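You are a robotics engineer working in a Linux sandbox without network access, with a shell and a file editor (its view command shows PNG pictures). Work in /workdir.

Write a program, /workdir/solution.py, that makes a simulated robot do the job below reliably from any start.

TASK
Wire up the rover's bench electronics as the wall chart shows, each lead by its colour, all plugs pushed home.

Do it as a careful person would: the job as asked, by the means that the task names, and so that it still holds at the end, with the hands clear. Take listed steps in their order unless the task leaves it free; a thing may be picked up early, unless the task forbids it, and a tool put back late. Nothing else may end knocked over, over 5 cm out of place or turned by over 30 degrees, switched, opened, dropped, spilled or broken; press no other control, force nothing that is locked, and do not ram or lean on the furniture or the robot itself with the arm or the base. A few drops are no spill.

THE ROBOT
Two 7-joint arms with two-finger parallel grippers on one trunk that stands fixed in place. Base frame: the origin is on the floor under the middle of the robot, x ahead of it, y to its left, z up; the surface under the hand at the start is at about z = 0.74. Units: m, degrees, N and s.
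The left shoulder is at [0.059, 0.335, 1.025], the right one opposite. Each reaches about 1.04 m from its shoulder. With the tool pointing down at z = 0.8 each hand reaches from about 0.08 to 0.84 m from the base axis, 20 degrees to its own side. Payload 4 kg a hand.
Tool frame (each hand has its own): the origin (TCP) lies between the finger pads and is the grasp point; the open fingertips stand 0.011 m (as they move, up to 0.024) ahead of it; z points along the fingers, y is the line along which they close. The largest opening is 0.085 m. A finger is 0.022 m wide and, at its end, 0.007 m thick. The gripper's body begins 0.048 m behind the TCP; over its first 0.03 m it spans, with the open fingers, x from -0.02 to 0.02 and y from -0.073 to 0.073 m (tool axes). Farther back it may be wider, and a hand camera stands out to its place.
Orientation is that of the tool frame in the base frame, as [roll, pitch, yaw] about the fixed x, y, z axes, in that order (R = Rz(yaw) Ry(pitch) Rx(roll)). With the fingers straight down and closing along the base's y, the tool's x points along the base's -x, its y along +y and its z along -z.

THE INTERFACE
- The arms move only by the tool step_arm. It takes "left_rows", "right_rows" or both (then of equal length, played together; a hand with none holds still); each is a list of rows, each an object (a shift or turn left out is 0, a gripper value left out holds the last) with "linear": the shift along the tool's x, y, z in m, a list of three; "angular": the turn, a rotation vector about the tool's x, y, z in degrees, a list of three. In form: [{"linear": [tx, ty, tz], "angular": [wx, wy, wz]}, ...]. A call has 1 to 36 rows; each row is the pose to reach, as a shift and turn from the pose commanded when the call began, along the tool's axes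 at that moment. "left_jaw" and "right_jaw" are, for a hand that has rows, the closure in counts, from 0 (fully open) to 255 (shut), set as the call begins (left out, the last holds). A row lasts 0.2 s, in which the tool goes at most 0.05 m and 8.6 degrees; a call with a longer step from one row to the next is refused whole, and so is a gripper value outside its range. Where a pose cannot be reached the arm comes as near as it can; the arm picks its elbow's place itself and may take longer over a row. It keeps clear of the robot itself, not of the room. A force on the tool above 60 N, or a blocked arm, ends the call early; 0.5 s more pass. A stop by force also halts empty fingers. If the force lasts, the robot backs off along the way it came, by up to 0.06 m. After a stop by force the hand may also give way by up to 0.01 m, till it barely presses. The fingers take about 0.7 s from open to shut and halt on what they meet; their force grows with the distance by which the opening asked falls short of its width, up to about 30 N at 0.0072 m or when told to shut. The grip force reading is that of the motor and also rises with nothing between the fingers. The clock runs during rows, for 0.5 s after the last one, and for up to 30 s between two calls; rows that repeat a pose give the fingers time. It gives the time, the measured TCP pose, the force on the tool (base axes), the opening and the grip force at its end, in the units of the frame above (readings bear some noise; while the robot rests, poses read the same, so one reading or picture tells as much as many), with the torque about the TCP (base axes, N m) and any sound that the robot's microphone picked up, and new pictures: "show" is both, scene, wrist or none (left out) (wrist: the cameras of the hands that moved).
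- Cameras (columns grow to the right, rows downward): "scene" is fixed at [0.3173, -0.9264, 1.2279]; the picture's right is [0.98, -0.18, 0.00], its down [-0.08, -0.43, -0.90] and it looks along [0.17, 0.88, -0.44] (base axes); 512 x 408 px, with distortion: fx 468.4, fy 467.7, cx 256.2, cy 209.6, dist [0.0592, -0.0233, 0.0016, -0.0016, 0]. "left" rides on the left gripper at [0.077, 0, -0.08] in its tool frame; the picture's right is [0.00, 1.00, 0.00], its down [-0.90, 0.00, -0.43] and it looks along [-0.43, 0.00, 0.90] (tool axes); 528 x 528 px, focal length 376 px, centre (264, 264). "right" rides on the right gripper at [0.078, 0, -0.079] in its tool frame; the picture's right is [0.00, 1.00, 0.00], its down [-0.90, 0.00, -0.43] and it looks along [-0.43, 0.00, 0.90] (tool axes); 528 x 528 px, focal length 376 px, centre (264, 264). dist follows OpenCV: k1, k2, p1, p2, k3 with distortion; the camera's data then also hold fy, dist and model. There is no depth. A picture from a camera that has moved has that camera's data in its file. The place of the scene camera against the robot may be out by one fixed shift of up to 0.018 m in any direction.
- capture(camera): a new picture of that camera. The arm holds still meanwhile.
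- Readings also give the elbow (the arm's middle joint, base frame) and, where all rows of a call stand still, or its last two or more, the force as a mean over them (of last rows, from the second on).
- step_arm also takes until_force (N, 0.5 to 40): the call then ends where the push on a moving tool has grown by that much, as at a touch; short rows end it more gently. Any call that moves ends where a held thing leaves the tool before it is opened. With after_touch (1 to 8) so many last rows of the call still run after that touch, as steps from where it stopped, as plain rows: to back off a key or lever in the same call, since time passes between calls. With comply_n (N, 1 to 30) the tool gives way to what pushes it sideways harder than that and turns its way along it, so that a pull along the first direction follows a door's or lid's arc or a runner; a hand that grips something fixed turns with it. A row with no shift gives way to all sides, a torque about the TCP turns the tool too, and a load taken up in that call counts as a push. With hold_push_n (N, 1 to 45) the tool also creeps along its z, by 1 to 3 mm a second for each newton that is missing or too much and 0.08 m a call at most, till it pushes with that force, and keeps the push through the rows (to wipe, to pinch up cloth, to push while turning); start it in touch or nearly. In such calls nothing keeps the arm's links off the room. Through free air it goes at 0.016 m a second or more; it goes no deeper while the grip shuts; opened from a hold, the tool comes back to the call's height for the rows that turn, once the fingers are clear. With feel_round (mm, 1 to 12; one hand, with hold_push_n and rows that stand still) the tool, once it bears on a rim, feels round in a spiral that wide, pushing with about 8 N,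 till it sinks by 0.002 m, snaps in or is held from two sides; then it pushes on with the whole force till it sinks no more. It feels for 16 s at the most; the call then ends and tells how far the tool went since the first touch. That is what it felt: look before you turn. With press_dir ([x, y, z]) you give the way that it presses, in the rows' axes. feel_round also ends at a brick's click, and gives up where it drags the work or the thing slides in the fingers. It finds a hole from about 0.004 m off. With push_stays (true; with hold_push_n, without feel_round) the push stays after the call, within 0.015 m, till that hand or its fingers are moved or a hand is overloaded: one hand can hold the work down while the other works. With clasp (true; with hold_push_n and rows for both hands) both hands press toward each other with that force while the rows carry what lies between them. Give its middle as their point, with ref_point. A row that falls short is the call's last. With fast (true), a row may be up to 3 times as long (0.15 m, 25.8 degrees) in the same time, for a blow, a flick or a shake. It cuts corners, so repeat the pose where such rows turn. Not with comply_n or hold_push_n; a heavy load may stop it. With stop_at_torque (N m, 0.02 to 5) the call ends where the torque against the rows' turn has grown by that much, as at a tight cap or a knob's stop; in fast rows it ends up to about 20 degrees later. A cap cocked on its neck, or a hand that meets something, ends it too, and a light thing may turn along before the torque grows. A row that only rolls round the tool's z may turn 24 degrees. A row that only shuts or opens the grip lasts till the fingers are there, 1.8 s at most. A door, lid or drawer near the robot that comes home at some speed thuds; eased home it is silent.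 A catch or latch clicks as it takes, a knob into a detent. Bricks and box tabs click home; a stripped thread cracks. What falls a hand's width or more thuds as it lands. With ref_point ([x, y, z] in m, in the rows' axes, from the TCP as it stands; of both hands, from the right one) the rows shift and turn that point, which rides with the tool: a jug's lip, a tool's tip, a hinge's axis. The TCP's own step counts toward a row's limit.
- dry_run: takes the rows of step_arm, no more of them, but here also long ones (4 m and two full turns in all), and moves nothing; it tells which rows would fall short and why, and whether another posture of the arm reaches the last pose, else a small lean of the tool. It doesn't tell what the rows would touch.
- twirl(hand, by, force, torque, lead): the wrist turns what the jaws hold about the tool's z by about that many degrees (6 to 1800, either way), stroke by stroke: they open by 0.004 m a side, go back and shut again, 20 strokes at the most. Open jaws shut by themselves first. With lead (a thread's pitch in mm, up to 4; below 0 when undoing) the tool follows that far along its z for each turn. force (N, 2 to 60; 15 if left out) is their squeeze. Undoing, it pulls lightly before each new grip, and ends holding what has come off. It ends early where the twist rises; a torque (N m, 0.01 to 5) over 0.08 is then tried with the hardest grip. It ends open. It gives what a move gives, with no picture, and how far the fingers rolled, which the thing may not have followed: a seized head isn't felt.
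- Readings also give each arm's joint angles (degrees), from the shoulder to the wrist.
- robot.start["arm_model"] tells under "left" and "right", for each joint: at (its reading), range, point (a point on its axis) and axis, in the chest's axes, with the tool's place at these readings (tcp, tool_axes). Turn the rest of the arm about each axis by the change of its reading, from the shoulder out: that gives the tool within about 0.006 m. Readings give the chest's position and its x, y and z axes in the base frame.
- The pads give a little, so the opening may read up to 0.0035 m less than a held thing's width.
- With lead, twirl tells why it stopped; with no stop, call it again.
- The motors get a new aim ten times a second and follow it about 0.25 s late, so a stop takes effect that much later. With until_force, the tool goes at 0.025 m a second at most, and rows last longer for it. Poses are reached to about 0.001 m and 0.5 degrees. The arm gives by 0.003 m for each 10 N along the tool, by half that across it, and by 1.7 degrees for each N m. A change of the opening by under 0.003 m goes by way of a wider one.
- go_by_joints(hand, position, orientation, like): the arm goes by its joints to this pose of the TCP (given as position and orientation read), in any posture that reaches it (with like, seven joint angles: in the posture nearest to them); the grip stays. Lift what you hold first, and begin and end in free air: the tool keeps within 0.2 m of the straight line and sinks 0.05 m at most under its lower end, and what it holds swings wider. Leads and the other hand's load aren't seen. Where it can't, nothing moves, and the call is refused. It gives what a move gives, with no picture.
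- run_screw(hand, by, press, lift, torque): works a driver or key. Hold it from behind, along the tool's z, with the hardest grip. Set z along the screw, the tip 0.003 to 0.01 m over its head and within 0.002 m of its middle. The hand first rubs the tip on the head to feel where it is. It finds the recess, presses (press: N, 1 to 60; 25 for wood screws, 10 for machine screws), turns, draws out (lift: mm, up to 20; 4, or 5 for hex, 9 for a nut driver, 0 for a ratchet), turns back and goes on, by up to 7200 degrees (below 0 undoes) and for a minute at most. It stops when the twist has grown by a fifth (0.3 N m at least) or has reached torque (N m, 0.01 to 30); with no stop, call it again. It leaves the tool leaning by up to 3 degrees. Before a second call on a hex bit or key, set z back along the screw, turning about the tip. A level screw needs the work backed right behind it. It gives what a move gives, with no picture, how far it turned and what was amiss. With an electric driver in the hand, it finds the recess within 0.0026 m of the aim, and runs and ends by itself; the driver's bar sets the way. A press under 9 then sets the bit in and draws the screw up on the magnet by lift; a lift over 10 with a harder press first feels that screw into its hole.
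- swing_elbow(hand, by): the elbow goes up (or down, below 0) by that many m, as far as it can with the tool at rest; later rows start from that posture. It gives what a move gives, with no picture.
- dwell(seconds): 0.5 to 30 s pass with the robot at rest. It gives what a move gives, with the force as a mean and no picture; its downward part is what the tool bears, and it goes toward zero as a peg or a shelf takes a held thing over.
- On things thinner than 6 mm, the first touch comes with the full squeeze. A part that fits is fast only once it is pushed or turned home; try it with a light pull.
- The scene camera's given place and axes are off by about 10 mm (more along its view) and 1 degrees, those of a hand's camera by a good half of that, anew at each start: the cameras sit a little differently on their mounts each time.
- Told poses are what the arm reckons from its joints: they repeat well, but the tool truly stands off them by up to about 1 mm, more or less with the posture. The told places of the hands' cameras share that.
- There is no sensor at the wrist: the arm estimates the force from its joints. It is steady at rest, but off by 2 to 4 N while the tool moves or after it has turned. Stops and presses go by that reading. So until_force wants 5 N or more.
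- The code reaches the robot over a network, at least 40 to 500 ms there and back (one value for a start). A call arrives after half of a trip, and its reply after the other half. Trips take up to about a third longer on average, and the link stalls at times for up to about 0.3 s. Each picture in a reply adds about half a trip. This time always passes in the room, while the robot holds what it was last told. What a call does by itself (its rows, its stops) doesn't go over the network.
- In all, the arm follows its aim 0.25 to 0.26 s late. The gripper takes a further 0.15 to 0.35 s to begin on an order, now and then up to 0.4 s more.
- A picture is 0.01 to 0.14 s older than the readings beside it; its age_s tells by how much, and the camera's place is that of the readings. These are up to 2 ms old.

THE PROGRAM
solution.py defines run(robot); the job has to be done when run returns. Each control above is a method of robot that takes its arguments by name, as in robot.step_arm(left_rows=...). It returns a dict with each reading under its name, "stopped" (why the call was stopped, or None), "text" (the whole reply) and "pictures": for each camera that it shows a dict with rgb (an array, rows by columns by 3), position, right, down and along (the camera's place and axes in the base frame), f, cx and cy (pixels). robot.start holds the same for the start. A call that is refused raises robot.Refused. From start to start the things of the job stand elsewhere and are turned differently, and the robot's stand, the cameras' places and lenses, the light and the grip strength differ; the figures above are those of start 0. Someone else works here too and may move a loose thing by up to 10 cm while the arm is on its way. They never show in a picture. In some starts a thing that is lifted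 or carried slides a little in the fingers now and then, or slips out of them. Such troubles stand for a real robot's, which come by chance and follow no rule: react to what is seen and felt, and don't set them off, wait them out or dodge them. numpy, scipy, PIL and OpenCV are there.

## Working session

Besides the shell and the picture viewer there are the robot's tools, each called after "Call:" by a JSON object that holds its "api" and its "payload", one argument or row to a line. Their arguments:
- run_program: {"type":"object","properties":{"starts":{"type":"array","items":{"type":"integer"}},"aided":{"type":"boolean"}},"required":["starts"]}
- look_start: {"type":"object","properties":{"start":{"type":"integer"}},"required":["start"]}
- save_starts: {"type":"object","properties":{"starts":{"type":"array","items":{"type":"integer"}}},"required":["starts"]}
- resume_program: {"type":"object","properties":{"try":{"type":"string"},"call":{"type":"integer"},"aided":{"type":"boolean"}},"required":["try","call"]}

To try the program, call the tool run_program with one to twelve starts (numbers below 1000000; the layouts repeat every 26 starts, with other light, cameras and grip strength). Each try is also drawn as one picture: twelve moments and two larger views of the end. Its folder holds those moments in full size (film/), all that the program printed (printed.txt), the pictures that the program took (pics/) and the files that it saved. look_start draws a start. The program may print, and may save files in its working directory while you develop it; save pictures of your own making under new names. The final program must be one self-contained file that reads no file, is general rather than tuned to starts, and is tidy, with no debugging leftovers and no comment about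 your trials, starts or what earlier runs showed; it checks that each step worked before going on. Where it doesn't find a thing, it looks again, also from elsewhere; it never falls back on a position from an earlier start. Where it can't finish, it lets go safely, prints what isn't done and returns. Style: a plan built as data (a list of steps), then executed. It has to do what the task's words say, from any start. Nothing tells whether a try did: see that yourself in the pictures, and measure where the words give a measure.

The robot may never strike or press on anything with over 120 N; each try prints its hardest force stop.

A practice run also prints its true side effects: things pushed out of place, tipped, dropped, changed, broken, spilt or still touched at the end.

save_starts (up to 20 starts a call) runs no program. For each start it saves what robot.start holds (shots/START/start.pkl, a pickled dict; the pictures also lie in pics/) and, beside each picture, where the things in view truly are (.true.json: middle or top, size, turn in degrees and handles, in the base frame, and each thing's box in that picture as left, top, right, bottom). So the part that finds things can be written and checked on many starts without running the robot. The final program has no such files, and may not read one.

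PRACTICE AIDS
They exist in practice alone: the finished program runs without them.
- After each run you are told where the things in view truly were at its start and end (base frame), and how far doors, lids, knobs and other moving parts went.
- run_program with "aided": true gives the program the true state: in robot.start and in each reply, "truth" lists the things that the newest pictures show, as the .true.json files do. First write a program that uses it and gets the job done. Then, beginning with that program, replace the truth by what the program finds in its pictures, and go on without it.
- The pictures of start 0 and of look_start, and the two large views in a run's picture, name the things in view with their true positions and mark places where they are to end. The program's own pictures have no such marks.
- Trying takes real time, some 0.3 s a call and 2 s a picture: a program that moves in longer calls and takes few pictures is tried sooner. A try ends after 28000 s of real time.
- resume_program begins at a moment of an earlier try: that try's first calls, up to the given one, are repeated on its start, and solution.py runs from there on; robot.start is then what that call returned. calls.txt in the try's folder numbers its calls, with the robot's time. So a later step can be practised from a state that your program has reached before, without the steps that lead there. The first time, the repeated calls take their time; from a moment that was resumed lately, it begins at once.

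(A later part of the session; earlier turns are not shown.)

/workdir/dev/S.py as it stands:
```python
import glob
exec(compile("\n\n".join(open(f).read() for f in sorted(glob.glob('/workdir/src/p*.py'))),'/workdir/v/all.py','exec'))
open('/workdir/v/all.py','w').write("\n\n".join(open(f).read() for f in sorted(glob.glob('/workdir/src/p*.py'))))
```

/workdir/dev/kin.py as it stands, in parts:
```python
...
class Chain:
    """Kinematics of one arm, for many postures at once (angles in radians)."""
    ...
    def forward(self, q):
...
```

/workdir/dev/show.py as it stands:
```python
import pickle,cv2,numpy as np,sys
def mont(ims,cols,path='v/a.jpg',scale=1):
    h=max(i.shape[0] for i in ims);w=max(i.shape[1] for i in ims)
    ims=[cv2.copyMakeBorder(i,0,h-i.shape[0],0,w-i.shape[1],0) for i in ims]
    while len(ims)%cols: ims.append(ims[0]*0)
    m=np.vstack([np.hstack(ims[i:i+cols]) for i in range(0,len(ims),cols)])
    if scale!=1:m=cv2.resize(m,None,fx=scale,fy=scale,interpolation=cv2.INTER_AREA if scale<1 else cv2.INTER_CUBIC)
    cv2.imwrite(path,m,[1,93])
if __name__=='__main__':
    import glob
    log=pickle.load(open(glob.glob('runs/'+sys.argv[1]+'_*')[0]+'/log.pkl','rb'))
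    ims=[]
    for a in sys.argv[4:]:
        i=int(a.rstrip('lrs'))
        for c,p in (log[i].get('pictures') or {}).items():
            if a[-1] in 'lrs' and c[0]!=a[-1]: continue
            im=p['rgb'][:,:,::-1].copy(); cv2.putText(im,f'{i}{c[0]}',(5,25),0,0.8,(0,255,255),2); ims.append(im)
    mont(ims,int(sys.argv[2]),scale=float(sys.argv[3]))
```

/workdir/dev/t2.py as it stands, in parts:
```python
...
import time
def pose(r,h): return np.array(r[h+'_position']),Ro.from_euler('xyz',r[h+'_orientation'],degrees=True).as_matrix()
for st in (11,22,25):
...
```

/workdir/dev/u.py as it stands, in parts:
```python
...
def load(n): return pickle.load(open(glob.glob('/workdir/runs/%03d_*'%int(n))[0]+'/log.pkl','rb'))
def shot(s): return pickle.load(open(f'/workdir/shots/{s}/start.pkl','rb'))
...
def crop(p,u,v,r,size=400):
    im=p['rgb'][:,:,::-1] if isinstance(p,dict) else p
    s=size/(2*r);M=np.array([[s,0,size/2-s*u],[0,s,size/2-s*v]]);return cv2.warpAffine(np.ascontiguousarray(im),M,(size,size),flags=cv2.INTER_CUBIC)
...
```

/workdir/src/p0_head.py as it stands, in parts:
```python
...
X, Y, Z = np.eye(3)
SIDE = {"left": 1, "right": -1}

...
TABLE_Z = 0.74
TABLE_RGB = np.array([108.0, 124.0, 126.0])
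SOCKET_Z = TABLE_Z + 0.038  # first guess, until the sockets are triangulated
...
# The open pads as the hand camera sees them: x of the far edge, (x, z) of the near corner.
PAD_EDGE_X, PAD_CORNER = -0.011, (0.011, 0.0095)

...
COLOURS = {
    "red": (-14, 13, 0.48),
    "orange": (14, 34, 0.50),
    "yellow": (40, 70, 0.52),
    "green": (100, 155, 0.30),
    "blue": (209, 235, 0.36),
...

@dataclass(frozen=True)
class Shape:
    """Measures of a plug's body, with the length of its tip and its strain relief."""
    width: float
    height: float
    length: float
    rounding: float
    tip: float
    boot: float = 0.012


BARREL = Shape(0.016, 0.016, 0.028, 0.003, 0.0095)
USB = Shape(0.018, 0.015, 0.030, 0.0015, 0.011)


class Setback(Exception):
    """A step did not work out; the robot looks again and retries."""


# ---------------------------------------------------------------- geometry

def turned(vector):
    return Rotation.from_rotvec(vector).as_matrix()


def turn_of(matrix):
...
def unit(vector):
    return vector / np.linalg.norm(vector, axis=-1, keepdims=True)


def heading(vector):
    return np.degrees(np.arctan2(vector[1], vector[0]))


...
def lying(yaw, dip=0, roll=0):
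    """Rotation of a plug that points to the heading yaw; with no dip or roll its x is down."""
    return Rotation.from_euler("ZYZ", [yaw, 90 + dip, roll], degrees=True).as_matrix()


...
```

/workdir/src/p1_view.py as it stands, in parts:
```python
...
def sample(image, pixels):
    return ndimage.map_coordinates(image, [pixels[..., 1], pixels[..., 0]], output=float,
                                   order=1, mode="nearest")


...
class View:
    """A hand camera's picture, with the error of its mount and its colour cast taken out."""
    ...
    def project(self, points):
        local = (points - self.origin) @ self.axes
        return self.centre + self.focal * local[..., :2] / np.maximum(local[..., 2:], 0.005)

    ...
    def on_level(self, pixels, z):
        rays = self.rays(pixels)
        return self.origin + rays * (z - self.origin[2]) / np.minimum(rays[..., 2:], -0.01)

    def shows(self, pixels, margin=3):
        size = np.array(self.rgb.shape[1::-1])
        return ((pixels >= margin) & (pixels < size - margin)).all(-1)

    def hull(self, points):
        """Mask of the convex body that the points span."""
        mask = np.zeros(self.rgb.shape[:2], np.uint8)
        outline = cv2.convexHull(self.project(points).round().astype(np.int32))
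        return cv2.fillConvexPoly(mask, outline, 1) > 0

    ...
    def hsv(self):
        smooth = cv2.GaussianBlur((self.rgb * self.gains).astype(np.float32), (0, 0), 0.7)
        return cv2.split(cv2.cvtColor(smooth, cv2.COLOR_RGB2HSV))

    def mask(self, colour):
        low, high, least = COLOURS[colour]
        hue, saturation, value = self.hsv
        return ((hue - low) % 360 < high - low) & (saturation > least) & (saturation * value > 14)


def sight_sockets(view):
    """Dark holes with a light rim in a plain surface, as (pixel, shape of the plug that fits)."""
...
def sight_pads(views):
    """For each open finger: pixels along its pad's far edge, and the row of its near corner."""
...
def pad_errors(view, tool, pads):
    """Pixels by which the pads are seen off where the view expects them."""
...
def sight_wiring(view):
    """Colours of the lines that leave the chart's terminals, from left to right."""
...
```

View /workdir/v/a.jpg

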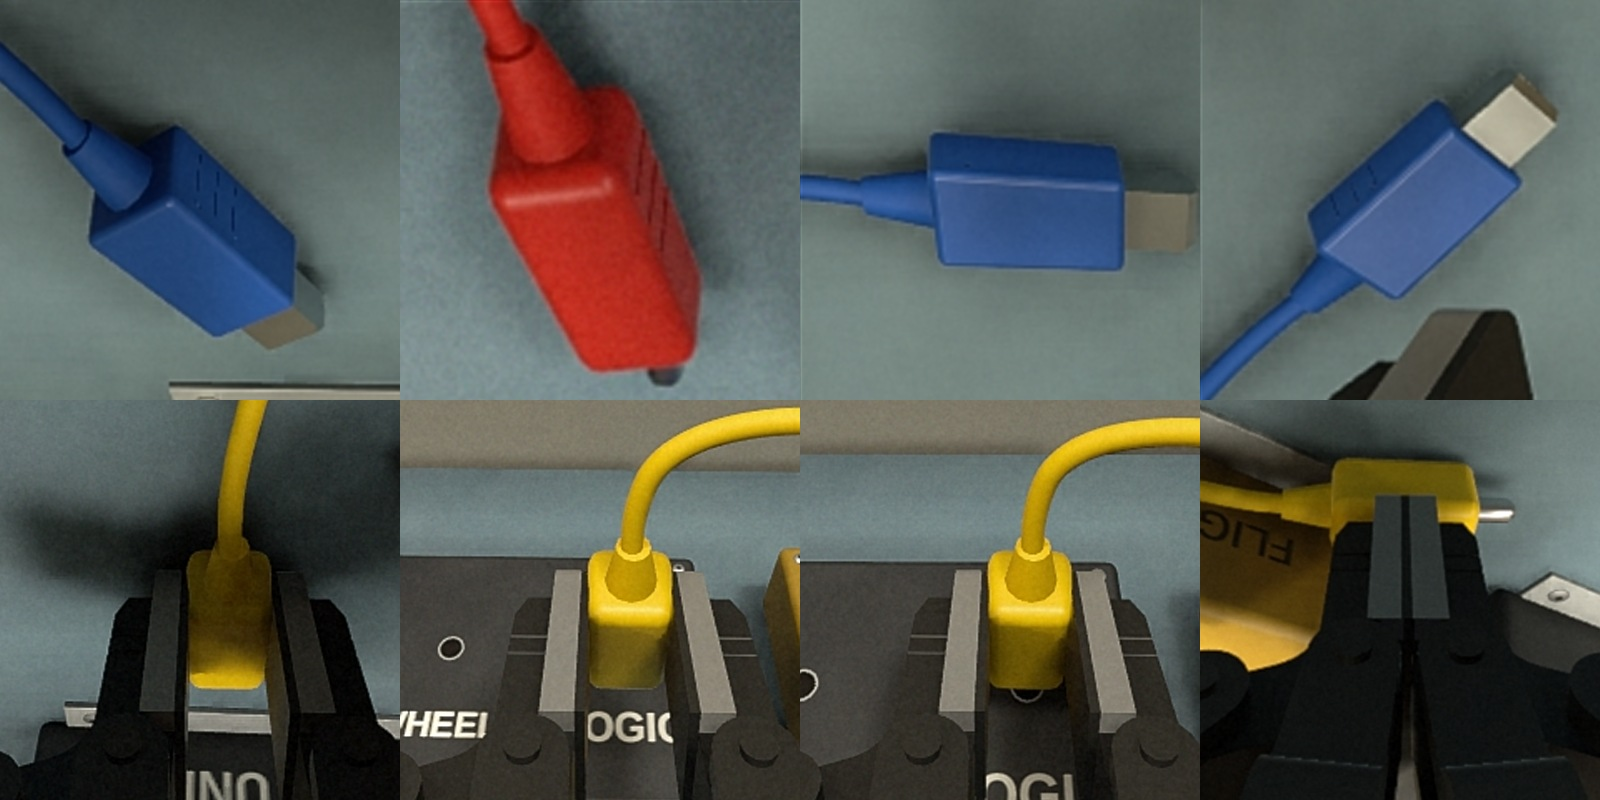

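```bash
cd /workdir; python3 - <<'E'
s=open('src/p0_head.py').read()
a=s.index('@dataclass(frozen=True)\nclass Shape'); b=s.index('class Setback')
s=s[:a]+'''@dataclass(frozen=True)
class Shape:
    """Measures of a plug's body, and the length of its metal tip."""
    width: float
    height: float
    length: float
    rounding: float
    tip: float

    @property
    def period(self):
        """Degrees of roll after which the body looks the same."""
        return 90 if self.width == self.height else 180

    def corners(self, inset=0):
        half = np.array([self.height, self.width, self.length]) / 2 - inset
        return CUBE * half - Z * self.length / 2


BARREL = Shape(0.016, 0.016, 0.028, 0.002, 0.0095)
USB = Shape(0.018, 0.015, 0.030, 0.001, 0.011)
BOOT_LENGTH, BOOT_RADII = 0.012, (0.0045, 0.0027)


'''+s[b:]
s=s.replace('SIDE = {"left": 1, "right": -1}','CUBE = np.array(list(product((-1, 1), repeat=3)))\nSIDE = {"left": 1, "right": -1}')
s=s.replace('PAD_EDGE_X, PAD_CORNER = -0.011, (0.011, 0.0095)','PAD_EDGE_X, PAD_CORNER = -0.011, (0.010, 0.0083)')
open('src/p0_head.py','w').write(s)
s=open('src/p1_view.py').read()
s=s.replace('''    def mask(self, colour):''','''    def chroma(self, colour):
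        """How much of the colour each pixel holds."""
        hue = np.radians(np.mean(COLOURS[colour][:2]) - np.array([0, 120, 240]))
        return cv2.GaussianBlur(self.rgb @ (self.gains * np.cos(hue)), (0, 0), 0.7)

    def mask(self, colour):''')
open('src/p1_view.py','w').write(s)
E
cat > src/p2_plug.py <<'E'
# ---------------------------------------------------------------- plugs

@dataclass(frozen=True, eq=False)
class Plug:
    colour: str
    shape: Shape
    position: np.ndarray
    rotation: np.ndarray
    match: float = 0.0  # the share of its outline that the pictures bear out

    def place(self, points):
        return self.position + points @ self.rotation.T

    def along(self, distances):
        return self.place(np.multiply.outer(distances, Z))

    @property
    def middle(self):
        return self.along(-self.shape.length / 2)

    @property
    def yaw(self):
        return heading(self.rotation[:, 2])

    @property
    def dip(self):
        return -np.degrees(np.arcsin(self.rotation[2, 2].clip(-1, 1)))

    @property
    def roll(self):
        roll, period = heading(self.rotation[2] * [-1, 1, 0]), self.shape.period
        return (roll + period / 2) % period - period / 2

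    def nudged(self, change):
        """Shifted along, and turned about, its own axes through its middle."""
        rotation = self.rotation @ turned(change[3:])
        front = self.middle + self.rotation @ change[:3] + rotation[:, 2] * self.shape.length / 2
        return replace(self, position=front, rotation=rotation)

    def carried(self, origin, goal):
        """Where it gets to when the tool that holds it goes from one pose to another."""
        turn = goal[1] @ origin[1].T
        return replace(self, position=goal[0] + turn @ (self.position - origin[0]),
                       rotation=turn @ self.rotation)


def outline(plug, view):
    """Points inside the plug, their depth under its outline, and the outline's normals."""
    shape, parts = plug.shape, np.linspace(0.1, 0.9, 6)[:, None, None]
    corners = np.column_stack([shape.corners(shape.rounding), np.full(8, shape.rounding)])
    flat = view.project(plug.place(corners[:, :3])).astype(np.float32)
    corners = corners[cv2.convexHull(flat, returnPoints=False)[:, 0]]
    boot = np.array([[0, 0, -shape.length, BOOT_RADII[0]],
                     [0, 0, -shape.length - BOOT_LENGTH, BOOT_RADII[1]]])
    starts, ends = np.vstack([corners, boot]), np.vstack([np.roll(corners, -1, 0), boot[::-1]])
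    first, last = (view.project(plug.place(rows[:, :3])) for rows in (starts, ends))
    normals = unit(last - first + 1e-9) @ [[0, -1], [1, 0]]
    marks = starts + parts * (ends - starts)
    scale = view.scale(plug.middle)
    pixels = view.project(plug.place(marks[..., :3])) + normals * marks[..., 3:] * scale
    outside = ((pixels[:, :, None] - first) * normals).sum(-1) / scale
    behind = (pixels - first[-2]) @ (last[-2] - first[-2]) > 0
    seen = ~behind | (outside[..., -2:].max(-1) > BOOT_RADII[0] + 0.0005)
    seen[:, -2:] = outside[:, -2:, :-2].max(-1) > shape.rounding + 0.001
    seen &= view.shows(pixels) & (np.linalg.norm(last - first, axis=1) > 0.003 * scale)
    return marks[seen][:, :3], marks[seen][:, 3], np.broadcast_to(normals, pixels.shape)[seen]


def colour_edges(view, chroma, pixels, normals, reach):
    """Where the colour ends along each normal, and whether it ends clearly there."""
    offsets = np.arange(-reach - 2, reach + 2.1, 0.5)
    lines = pixels[:, None] + normals[:, None] * offsets[:, None]
    amount = sample(chroma, lines)
    purity = amount / (sample(view.hsv[2], lines) + 20)
    fall = purity[:, :-6] - purity[:, 6:]
    best = np.argmax(fall * np.exp(-(offsets[3:-3] / reach) ** 2), 1)
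    between = offsets[1:] - 0.25
    weights = (-np.diff(amount)).clip(1e-6) * (abs(between - offsets[best + 3, None]) < 2)
    edges = pixels + normals * (weights @ between / weights.sum(1))[:, None]
    return edges, fall[np.arange(len(best)), best] > 0.06


def fit_plug(guess, views, slack=(0.01, 0.01, 0.01, 0.4, 0.4, 0.5)):
    """Lay the plug's outline onto the edges of its colour; slack bounds the change of pose."""
    views = [view for view in views if view.shows(view.project(guess.middle), 10)]
    chromas = [view.chroma(guess.colour) for view in views]

    def misses(change):
        plug, rows = guess.nudged(change), [change / slack]
        for view, points, depths, normals, edges in marks:
            places = plug.place(points)
            rows.append(((view.project(places) - edges) * normals).sum(1)
                        + depths * view.scale(places))
        return np.concatenate(rows)

    change = np.zeros(6)
    for reach in (0.006, 0.004, 0.003, 0.002, 0.0015):
        plug, marks, count = guess.nudged(change), [], 0
        for view, chroma in zip(views, chromas):
            points, depths, normals = outline(plug, view)
            scale = view.scale(plug.middle)
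            pixels = view.project(plug.place(points)) + normals * depths[:, None] * scale
            edges, clear = colour_edges(view, chroma, pixels, normals, max(2, reach * scale))
            marks.append((view, points[clear], depths[clear], normals[clear], edges[clear]))
            count += len(points)
        for _ in range(4):
            errors = misses(change)
            slopes = np.column_stack([misses(change + 1e-5 * step) - errors for step in np.eye(6)])
            weights = np.r_[np.ones(6), 1 / np.hypot(1, errors[6:] / (400 * reach))]
            change -= 1e-5 * np.linalg.lstsq(slopes * weights[:, None], errors * weights, None)[0]
    match = np.exp(-(misses(change)[6:] / 1.2) ** 2).sum() / max(count, 1)
    return replace(guess.nudged(change), match=match)


def fit_any_roll(guess, views):
    """The best fit over the ways in which the plug may be rolled; flat wins a near tie."""
    fits = [fit_plug(replace(guess, rotation=lying(guess.yaw, guess.dip, roll)), views)
            for roll in range(0, guess.shape.period, 45)]
    return max(fits, key=lambda plug: plug.match - 0.0003 * abs(plug.roll))


def guess_plugs(colour, shape, views, ignored):
    """Rough poses for the thick parts of a lead; ignored(view) masks what else has its colour."""
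    back = -shape.length / 2
    inside = [(0, y, z) for y in (-0.005, 0.005) for z in (-0.011, 0, 0.011)]
    inside += [(0, 0, back - z) for z in (0.004, 0.007, 0.01, 0.013, 0.016, 0.02)]
    beside = [(0, y, z) for y in (-0.014, 0.014) for z in (-0.022, -0.01, 0.01)] + [(0, 0, 0.022)]
    signs = np.r_[np.ones(len(inside)), -np.ones(len(beside))]
    angles = np.array(list(product(range(0, 360, 10), (0, 30, -30, 60))))
    rotations = np.array([lying(*pair) for pair in angles])
    probes = np.array(inside + beside) @ rotations.transpose(0, 2, 1)
    heights = np.arange(0.008, 0.07, 0.005)
    handicap = 2 * heights[:, None] + 0.002 * abs(angles[:, 1])
    evidence = [np.where(ignored(view), 0, 2.0 * view.mask(colour) - 1) for view in views]
    guesses = []
    for view, signed in zip(views, evidence):
        thickness = cv2.distanceTransform((signed > 0).astype(np.uint8), cv2.DIST_L2, 5)
        pixels = np.argwhere(thickness > 2)[:, ::-1]
        sizes = sample(thickness, pixels) / view.scale(view.on_level(pixels, TABLE_Z + 0.008))
        cores = np.zeros(signed.shape, np.uint8)
        cores[tuple(pixels[sizes > 0.0058].T[::-1])] = 1
        for pixel in cv2.connectedComponentsWithStats(cores)[3][1:]:
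            middles = np.array([view.on_level(pixel, TABLE_Z + height) for height in heights])
            total, witnesses = 0, 0
            for other, other_signed in zip(views, evidence):
                places = other.project(middles[:, None, None] + probes)
                votes = sample(other_signed, places) * other.shows(places)
                total, witnesses = total + votes @ signs, witnesses + abs(votes).sum(-1)
            scores = total / np.maximum(witnesses, len(signs)) - handicap
            level, turn = np.unravel_index(scores.argmax(), scores.shape)
            front = middles[level] - back * rotations[turn][:, 2]
            guesses.append(Plug(colour, shape, front, rotations[turn], scores.max()))
    return distinct(guess for guess in guesses if guess.match > 0.1)


def distinct(plugs):
    """The plugs, best match first, without those that lie where a better one does."""
    kept = []
    for plug in sorted(plugs, key=lambda plug: -plug.match):
        if all(np.linalg.norm(plug.middle - other.middle) > 0.015 for other in kept):
            kept.append(plug)
    return kept
E
cat > src/p3_bench.py <<'E'
# ---------------------------------------------------------------- the bench

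@dataclass(eq=False)
class Socket:
    position: np.ndarray
    shape: Shape
    colour: str = ""
    filled: bool = False


def calibrate(shots):
    """Adjust camera mounts and sockets together; shots are (hand, picture, tool pose), jaws open."""
    views = [View(picture) for _, picture, _ in shots]
    sightings = [(index, pixel, shape, view.on_level(pixel, SOCKET_Z))
                 for index, view in enumerate(views) for pixel, shape in sight_sockets(view)]
    if not sightings:
        raise Setback("no sockets in sight")
    row_x = np.median([place[0] for *_, place in sightings])
    sightings = sorted((s for s in sightings if abs(s[3][0] - row_x) < 0.025), key=lambda s: -s[3][1])
    indices, pixels, shapes, places = (np.array(column) for column in zip(*sightings))
    groups = np.r_[0, np.cumsum(-np.diff(places[:, 1]) > 0.02)]
    pads = {hand: sight_pads([view for view, shot in zip(views, shots) if shot[0] == hand])
            for hand in SIDE}

    def unpack(values):
        return dict(zip(SIDE, values[:12].reshape(2, 6))), values[12:].reshape(-1, 3)

    def misses(values):
        mounts, points = unpack(values)
        seen, pad_misses = np.zeros_like(pixels), {hand: [] for hand in SIDE}
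        for index, (hand, picture, tool) in enumerate(shots):
            view = View(picture, mounts[hand])
            seen[indices == index] = view.project(points[groups[indices == index]])
            pad_misses[hand].append(pad_errors(view, tool, pads[hand]))
        return np.concatenate([(seen - pixels).ravel() / 0.5,
                               *(np.mean(rows, 0) / 0.5 for rows in pad_misses.values()),
                               values[:12] / np.tile(np.repeat([0.005, 0.007], 3), 2),
                               (points[:, 2] - SOCKET_Z) / 0.02])

    first = [np.median(places[groups == group], 0) for group in range(groups[-1] + 1)]
    fit = least_squares(misses, np.r_[np.zeros(12), np.ravel(first)], loss="soft_l1",
                        x_scale=0.001, max_nfev=40)
    mounts, points = unpack(fit.x)
    sound = abs(fit.fun[:pixels.size]).reshape(-1, 2).max(1) < 4
    votes = [Counter(shapes[sound & (groups == group)]) for group in range(len(points))]
    return mounts, [Socket(point, vote.most_common(1)[0][0])
                    for point, vote in zip(points, votes) if sum(vote.values()) >= 2]


def white_balance(views, sockets):
    """Channel gains that give the mat in front of the sockets its known colour."""
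    spots = np.array([[socket.position[0] - ahead, socket.position[1], TABLE_Z]
                      for socket in sockets for ahead in np.arange(0.09, 0.28, 0.005)])
    colours = []
    for view in views:
        pixels = view.project(spots)
        columns, rows = pixels[view.shows(pixels) & (pixels[:, 1] < 300)].astype(int).T
        colours += list(view.rgb[rows, columns])
    return TABLE_RGB / np.median(colours, 0)
E
cat > dev/d.py <<'E'
from u import *
from S import *
def draw(view,plugs,size=260,r=0.035,txt=''):
    c=view.project(plugs[0].middle);R=r*view.scale(plugs[0].middle);im=crop((view.rgb*view.gains).clip(0,255).astype(np.uint8)[:,:,::-1],*c,R,size);s=size/2/R
    for pl in plugs:
        P,D,N=outline(pl,view);px=view.project(pl.place(P))+N*D[:,None]*view.scale(pl.place(P))[:,None]
        for q in np.vstack([px,view.project(pl.along([pl.shape.tip]))]):cv2.circle(im,tuple((((q-c)*s+size/2)*16).astype(int)),20,(255,255,255),-1,cv2.LINE_AA,4)
    cv2.putText(im,txt+' %.2f'%plugs[0].match,(3,14),0,.5,(0,255,255),1);return im
def pose(r,h): return np.array(r[h+'_position']),Ro.from_euler('xyz',r[h+'_orientation'],degrees=True).as_matrix()
E
cat > dev/t4.py <<'E'
from d import *
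import time
ims=[]
for st in (11,22,25):
    L=pickle.load(open(f'runs/010_start{st}/log.pkl','rb'))
    shots=[(h,r['pictures'][h],pose(r,h)) for r in L[:7] for h in SIDE]
    t=time.time();M,So=calibrate(shots);print(st,time.time()-t,M);print(np.array([s.position for s in So]).T,[s.shape is USB for s in So])
    G={h:white_balance([View(p,M[h]) for k,p,_ in shots if k==h],So) for h in SIDE};print(G)
    print(sight_wiring(View(L[14]['pictures']['right'],M['right'],G['right'])))
    views=[View(p,M[h],G[h]) for h,p,_ in shots[2:6]]
    xs=So[5].position[0]
    ign=lambda v:v.hull(CUBE*[.07,.6,.025]+[xs+.02,0,.765])
    for col in COLOURS:
        t=time.time();g=guess_plugs(col,USB if col in('blue','green') else BARREL,views,ign);t1=time.time();f=distinct(fit_any_roll(p,views) for p in g)
        tr=[q for r in L for q in r.get('truth',[]) if q['name']==col+' plug']
        for p in f:
            c=p.along((p.shape.tip-p.shape.length-.012)/2);q=min(tr,key=lambda q:np.linalg.norm(c-q['centre'])) if tr else dict(centre=c,yaw=0)
            print(col,'%.2f %.2f'%(t1-t,time.time()-t1),np.round([p.match for p in g],2),round(p.match,2),((c-q['centre'])*1000).round(1),np.round([p.yaw-q['yaw']+90,p.dip,p.roll],1))
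            v=min(views,key=lambda v:np.linalg.norm(v.project(p.middle)-264));ims.append(draw(v,[p],130))
mont(ims,12)
E
./py dev/t4.py
```

```text
11 2.501790761947632 {'left': array([ 0.0045, -0.0022, -0.0001,  0.0101,  0.0009,  0.0007]), 'right': array([-0.0051, -0.0031, -0.0031, -0.0022, -0.0083,  0.007 ])}
[[ 0.6338  0.634   0.6339  0.634   0.634   0.6339  0.6338  0.6333  0.6341  0.634   0.6339  0.6335]
 [ 0.4148  0.3229  0.267   0.1699  0.0769  0.0249 -0.0269 -0.1079 -0.1598 -0.2117 -0.2954 -0.363 ]
 [ 0.7812  0.7767  0.777   0.7856  0.7765  0.7768  0.7768  0.7773  0.7765  0.7766  0.7855  0.7864]] [False, False, False, False, False, False, False, False, True, True, True, True]
{'left': array([0.9231, 0.8794, 0.8077]), 'right': array([1.1739, 1.1698, 1.1351])}
('purple', 'purple', 'orange', 'red', 'red', 'orange', 'yellow', 'yellow', 'blue', 'green', 'blue', 'green')
red 0.13 0.09 [0.98 0.8 ] 0.96 [-1.1 -0.2  0.3] [-0.8 -1.8 -1.1]
red 0.13 0.10 [0.98 0.8 ] 0.95 [-1.   0.1  0.4] [-0.2 -1.5  2.4]
orange 0.08 0.09 [0.98 0.98] 0.93 [-0.3  0.8  0.1] [0.5 0.8 5.4]
orange 0.08 0.10 [0.98 0.98] 0.92 [-0.2  0.7  0.5] [ 0.2 -0.6  0.5]
yellow 0.10 0.10 [0.98 0.98] 0.96 [-1.4 -0.4  0.7] [ 0.2 -1.7  1.4]
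yellow 0.10 0.11 [0.98 0.98] 0.93 [-1.1  0.2  1.7] [ 0.1 -1.   4.5]
green 0.08 0.18 [0.98 0.98] 0.91 [0. 0. 0.] [ 75.7  -3.1 -87.4]
green 0.08 0.18 [0.98 0.98] 0.9 [0. 0. 0.] [75.9 -0.9 13.3]
blue 0.09 0.20 [0.98 0.95] 0.94 [-2.1 -1.1 -0.7] [ 1.2 -2.5 -3.4]
blue 0.09 0.20 [0.98 0.95] 0.87 [-2.9 -0.8  1.8] [ 0.2 -1.2  2.2]
purple 0.07 0.07 [0.93 0.93] 0.98 [-5.7 -1.8 10.8] [ 2.8  4.7 11.7]
purple 0.07 0.08 [0.93 0.93] 0.93 [-0.6  0.9 -0. ] [ 0.9  1.8 10.3]
22 2.4015705585479736 {'left': array([ 0.0087, -0.0029,  0.0052,  0.0064, -0.0016, -0.0058]), 'right': array([-0.0015,  0.0021,  0.0107, -0.0052,  0.0052,  0.0107])}
[[ 0.7329  0.7328  0.733   0.7333  0.735   0.7351  0.7343  0.7341  0.7337  0.7336  0.7338  0.7342]
 [ 0.4151  0.3234  0.2677  0.1709  0.0778  0.0256 -0.0266 -0.1075 -0.1594 -0.2112 -0.2949 -0.3626]
 [ 0.782   0.778   0.778   0.7868  0.7763  0.7766  0.7773  0.7773  0.7776  0.7775  0.7863  0.7859]] [False, False, False, False, False, False, False, False, True, True, True, True]
{'left': array([0.7448, 0.7126, 0.6885]), 'right': array([0.9908, 0.9118, 0.8811])}
('orange', 'orange', 'blue', 'blue')
red 0.11 0.09 [0.98 0.98] 0.96 [-1.5  0.4  2.6] [ 0.4 -1.   0.9]
red 0.11 0.10 [0.98 0.98] 0.93 [-0.6 -0.1  1.6] [0.2 0.3 0.1]
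orange 0.10 0.16 [0.98 0.98] 0.88 [-0.8  0.3  1.4] [-0.4  2.4  1.3]
orange 0.10 0.17 [0.98 0.98] 0.79 [-1.  -0.5  1.9] [-1.3 -1.   3.3]
yellow 0.09 0.10 [0.98 0.98] 0.94 [-0.6 -0.4  2.5] [0.2 0.8 0.4]
yellow 0.09 0.11 [0.98 0.98] 0.93 [-0.2  0.2  1.8] [-0.5  0.2 -2.1]
green 0.08 0.16 [0.98 0.95] 0.95 [0. 0. 0.] [120.5  -1.9  -3.3]
green 0.08 0.16 [0.98 0.95] 0.93 [0. 0. 0.] [119.7  -0.8  -5.4]
blue 0.09 0.16 [0.98 0.98] 0.96 [-0.9  1.5  0.1] [0.5 1.5 4. ]
blue 0.09 0.17 [0.98 0.98] 0.94 [-1.5  1.1  1.3] [-0.7 -1.  -1.6]
purple 0.08 0.08 [0.98 0.98] 0.96 [-2.   0.2  1.1] [-0.5 -0.9 -1.7]
purple 0.08 0.08 [0.98 0.98] 0.95 [-1.4  0.4  1.2] [ 0.3 -1.2  3.3]
25 3.1186420917510986 {'left': array([-0.0015,  0.0078, -0.0059,  0.0074, -0.0016, -0.0001]), 'right': array([ 0.0038, -0.0013, -0.0016,  0.0035, -0.0027, -0.0096])}
[[ 0.6344  0.6343  0.6341  0.634   0.634   0.6341  0.634   0.6343  0.6342  0.6349  0.6349  0.6348]
 [ 0.4151  0.323   0.2671  0.1701  0.0771  0.0252 -0.0268 -0.1079 -0.1599 -0.212  -0.2962 -0.3643]
 [ 0.781   0.7768  0.7769  0.7859  0.7768  0.7767  0.7767  0.7765  0.7767  0.776   0.7853  0.7855]] [False, False, False, False, False, False, False, False, True, True, True, True]
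{'left': array([0.9   , 0.9051, 0.9065]), 'right': array([1.0047, 1.0081, 1.0588])}
('purple', 'purple', 'orange', 'red', 'red', 'orange', 'yellow', 'yellow', 'blue', 'green', 'blue', 'green')
red 0.13 0.10 [0.98 0.98 0.23] 0.95 [-0.9 -0.1  0.4] [-0.3 -0.1  0.6]
red 0.13 0.11 [0.98 0.98 0.23] 0.95 [-0.3 -0.5  0.7] [-0.5 -0.9 -0.7]
red 0.13 0.11 [0.98 0.98 0.23] 0.0 [404.8  32.6  60. ] [92. -0. -0.]
orange 0.12 0.10 [0.97 0.87 0.63 0.63] 0.93 [-1.  0.  1.] [0.6 0.9 3. ]
orange 0.12 0.11 [0.97 0.87 0.63 0.63] 0.8 [-0.1  0.3  0.5] [0.6 1.1 2.8]
orange 0.12 0.12 [0.97 0.87 0.63 0.63] 0.0 [-161.7  -14.7   56.1] [187.  60.   0.]
orange 0.12 0.12 [0.97 0.87 0.63 0.63] 0.0 [-169.3   -2.     9.4] [-133.  -30.    0.]
yellow 0.09 0.09 [0.98 0.98] 0.95 [-0.7 -0.   0.6] [-0.7 -0.3 -1.4]
yellow 0.09 0.09 [0.98 0.98] 0.94 [-0.7  0.1  0.3] [-0.2 -0.2  2.2]
green 0.07 0.16 [0.98 0.92] 0.94 [-1.1 -0.6  1.1] [ 0.4 -0.7  2.9]
green 0.07 0.17 [0.98 0.92] 0.94 [ 28.1 -75.7   0.4] [-0.9  0.9 -4.9]
blue 0.10 0.27 [0.98 0.91 0.43] 0.97 [-1.5 -1.2  1.1] [0.3 0.4 4.5]
blue 0.10 0.27 [0.98 0.91 0.43] 0.94 [-1.6 -1.3  0.8] [ 1.4 -1.6  1.7]
purple 0.07 0.05 [0.97 0.97] 0.98 [-1.8  0.2  3.7] [2.  1.6 7.8]
purple 0.07 0.06 [0.97 0.97] 0.98 [-1.   0.9  1.4] [2.4 1.8 7.9]
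```

View /workdir/v/a.jpg

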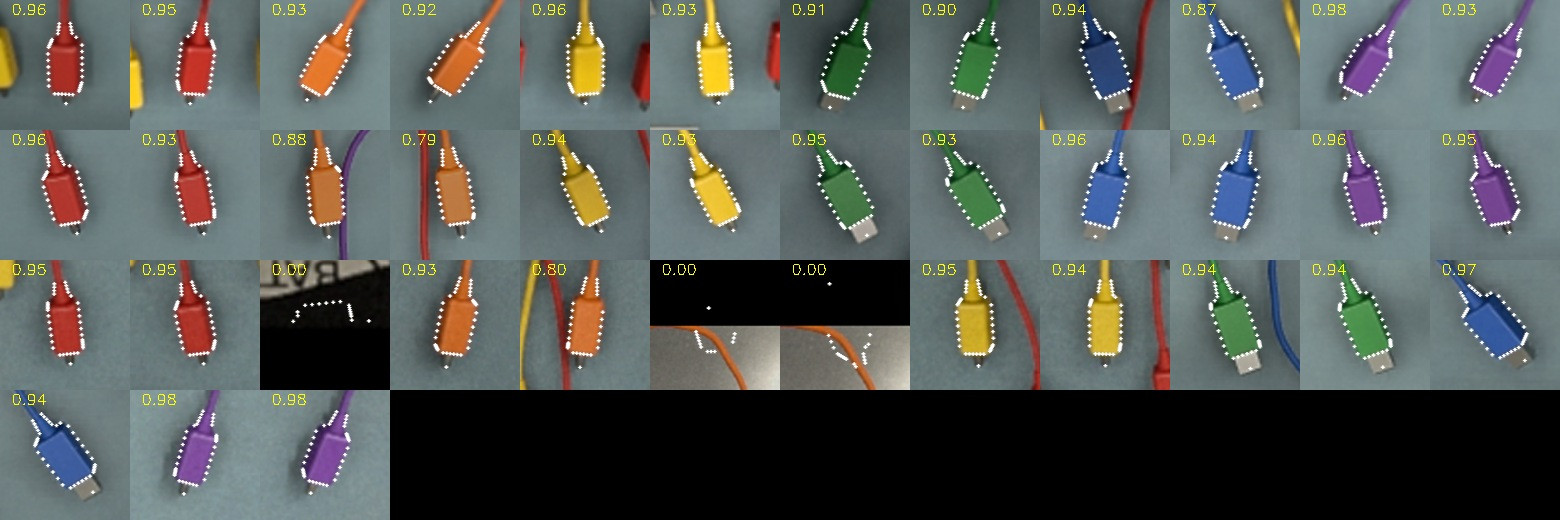

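```bash
cd /workdir; cat > dev/t5.py <<'E'
from d import *
ims=[]
for st,g in ((11,[1.1739, 1.1698, 1.1351]),(22,[0.9908, 0.9118, 0.8811]),(25,[1.0047, 1.0081, 1.0588])):
    L=pickle.load(open(f'runs/010_start{st}/log.pkl','rb'))
    v=View(L[14]['pictures']['right'],gains=np.array(g));im=v.rgb[:,:,::-1]*0
    for c,b in zip(COLOURS,[(0,0,255),(0,128,255),(0,255,255),(0,255,0),(255,0,0),(255,0,255)]):im[v.mask(c)]=b
    ims+=[v.rgb[60:280,:,::-1],im[60:280]]
mont(ims,2,scale=1.5)
E
./py dev/t5.py
```

```text
(no output)
```

View /workdir/v/a.jpg

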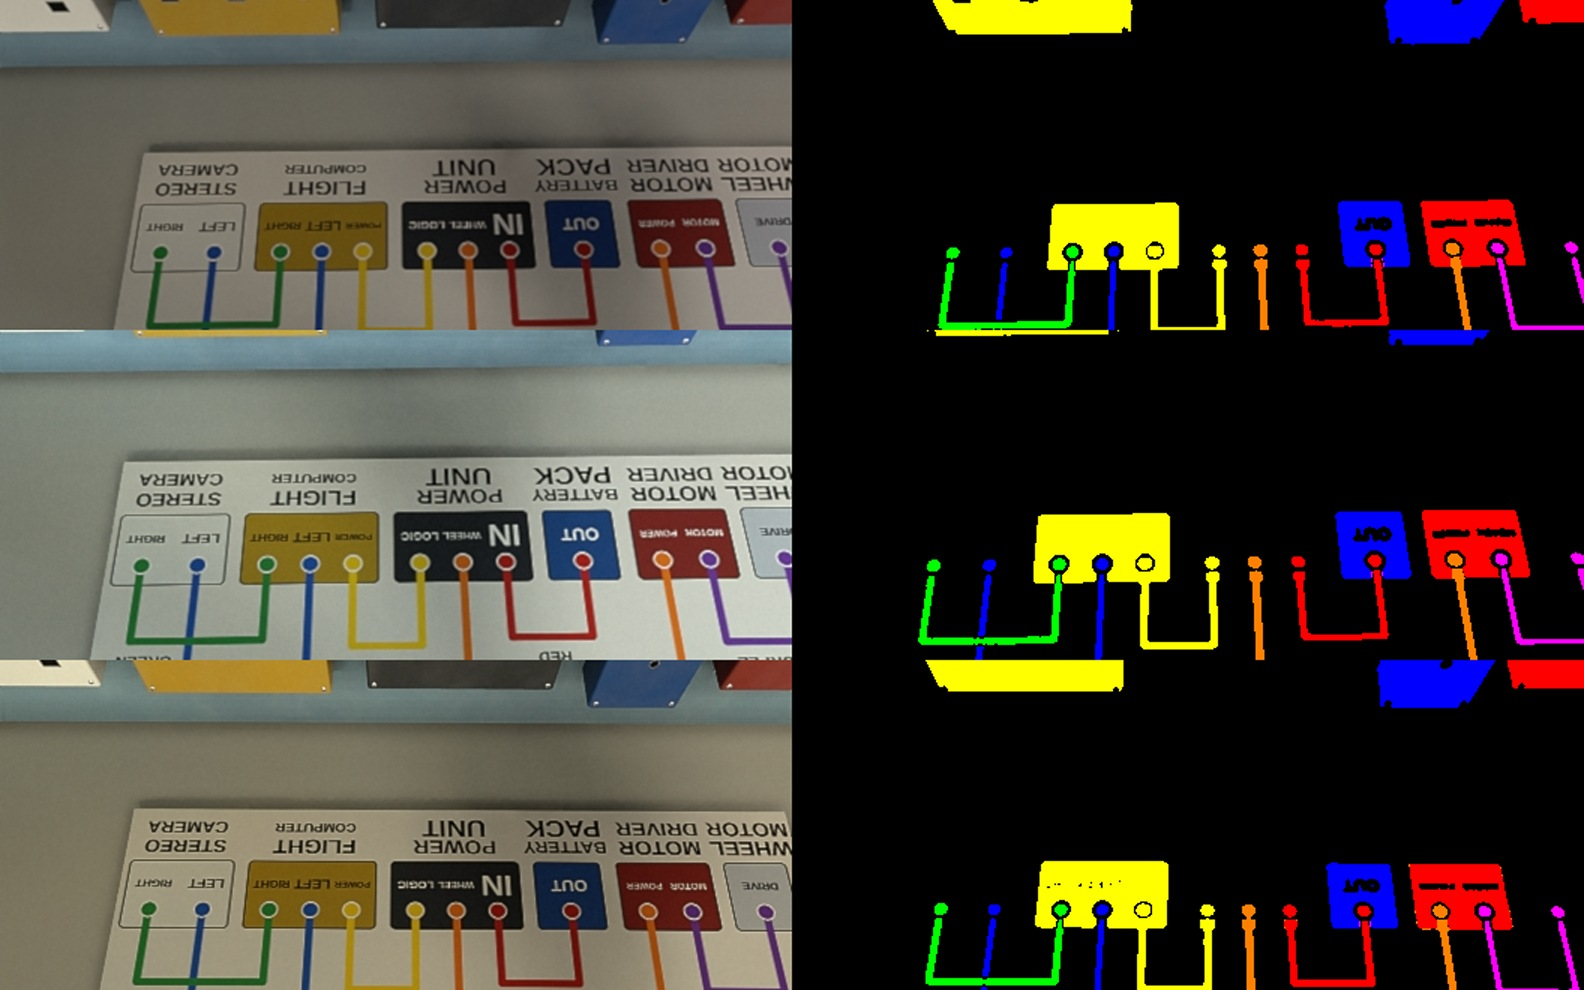

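```bash
cd /workdir; cat > dev/t6.py <<'E'
from d import *
exec(open('dev/kin.py').read())
for f in sorted(glob.glob('runs/00[69]*/log.pkl')):
    L=pickle.load(open(f,'rb'))
    for i,r in enumerate(L):
        if r.get('stopped') or r.get('heard'): print(f[5:18],i,round(r['clock']-L[i-1]['clock'],1),r['stopped'],{k:v for k,v in r.items() if k not in L[0] and 'allow' not in k and k!='taken'},[np.round((np.array(r[h+'_position'])-L[i-1][h+'_position'])*1e3,1).tolist() for h in SIDE],r['left_force'],r['right_force'])
print([k for k in L[3]])
for h in SIDE:
    C=Chain(L[0],h)
    print(C.forward(np.radians([[0,-22,0,112,0,0,0.]]))[::2])
mont([shot(s)['pictures']['scene']['rgb'][:,:,::-1] for s in (0,3,7,11,16,22,25,52)],4,scale=0.75)
E
./py dev/t6.py | cut -c1-480
```

```text
006_start0/lo 10 3.9 stopped in row 10 (left hand): it sank and bears again, or is held from two sides; the commanded pose is now the measured one {'left_mean force': [-1.91, 0.54, 7.21], 'right_mean force': [-1.24, -0.03, 0.5], 'the left tool went since the first touch': [-0.0009, 0.0, -0.0073], 'heard': 'snap', 'stopped in row 10 (left hand)': 'it sank and bears again, or is held from two sides; the commanded pose is now the measured one'} [[-1.6, -0.7, -12.8], [0.1, 0.0, 0
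006_start0/lo 20 1.3 stopped in row 2 (right hand): the held thing left the tool; the commanded pose is now the measured one {'stopped in row 2 (right hand)': 'the held thing left the tool; the commanded pose is now the measured one'} [[0.7, -0.2, -0.3], [-1.5, -1.4, -0.1]] [1.0, -0.6, -0.8] [-1.7, 0.0, 0.5]
009_start130/ 16 3.8 stopped in row 10 (right hand): it sank and bears again, or is held from two sides; the commanded pose is now the measured one {'left_mean force': [0.94, -2.42, 0.87], 'right_mean force': [0.7, -2.23, 6.57], 'the right tool went since the first touch': [-0.0026, -0.0009, -0.0089], 'heard': 'snap', 'stopped in row 10 (right hand)': 'it sank and bears again, or is held from two sides; the commanded pose is now the measured one'} [[0.1, -0.1, 0.0], [-3.3, -0
009_start130/ 36 3.3 stopped in row 10 (right hand): it sank and bears again, or is held from two sides; the commanded pose is now the measured one {'left_mean force': [-1.05, -1.27, 0.59], 'right_mean force': [0.69, 0.23, 5.83], 'the right tool went since the first touch': [-0.0024, -0.0005, -0.0116], 'heard': 'snap', 'stopped in row 10 (right hand)': 'it sank and bears again, or is held from two sides; the commanded pose is now the measured one'} [[0.1, 0.0, 0.0], [-2.1, -0
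009_start26/l 15 5.4 stopped in row 10 (right hand): it sank and bears again, or is held from two sides; the commanded pose is now the measured one {'left_mean force': [1.14, -1.59, -2.3], 'right_mean force': [-6.47, -2.62, 9.4], 'the right tool went since the first touch': [-0.0025, -0.0014, -0.0089], 'heard': 'snap', 'stopped in row 10 (right hand)': 'it sank and bears again, or is held from two sides; the commanded pose is now the measured one'} [[0.1, 0.0, 0.0], [-2.5, -1
009_start26/l 37 3.5 stopped in row 10 (right hand): it sank and bears again, or is held from two sides; the commanded pose is now the measured one {'left_mean force': [0.38, -1.84, -2.46], 'right_mean force': [-4.69, -2.33, 7.51], 'the right tool went since the first touch': [-0.0021, -0.0001, -0.0116], 'heard': 'snap', 'stopped in row 10 (right hand)': 'it sank and bears again, or is held from two sides; the commanded pose is now the measured one'} [[0.1, 0.0, 0.0], [-2.3, 
['stopped', 'text', 'clock', 'left_position', 'left_orientation', 'left_force', 'left_mean force', 'left_torque', 'left_width', 'left_gripper_force', 'left_joint angles', 'left_elbow', 'right_position', 'right_orientation', 'right_force', 'right_mean force', 'right_torque', 'right_width', 'right_gripper_force', 'right_joint angles', 'right_elbow', "right joints allow a turn about the tool's z of", 'chest position', 'chest axes', 'truth', 'pictures']
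(array([[0.5262, 0.329 , 1.4147]]), array([[[ 0.06  ,  0.3301,  0.8962],
        [ 0.06  ,  0.3355,  1.0246],
        [-0.0188,  0.3419,  1.2196],
        [-0.0976,  0.3354,  1.4147],
        [ 0.1108,  0.3292,  1.4147],
        [ 0.2167,  0.329 ,  1.4147],
        [ 0.3842,  0.3289,  1.4147]]]))
(array([[ 0.5266, -0.3284,  1.4146]]), array([[[ 0.0602, -0.3299,  0.8962],
        [ 0.0602, -0.3352,  1.0246],
        [-0.0186, -0.3417,  1.2197],
        [-0.0974, -0.3353,  1.4147],
        [ 0.1111, -0.3289,  1.4148],
        [ 0.2171, -0.3287,  1.4147],
        [ 0.3845, -0.3285,  1.4146]]]))
```

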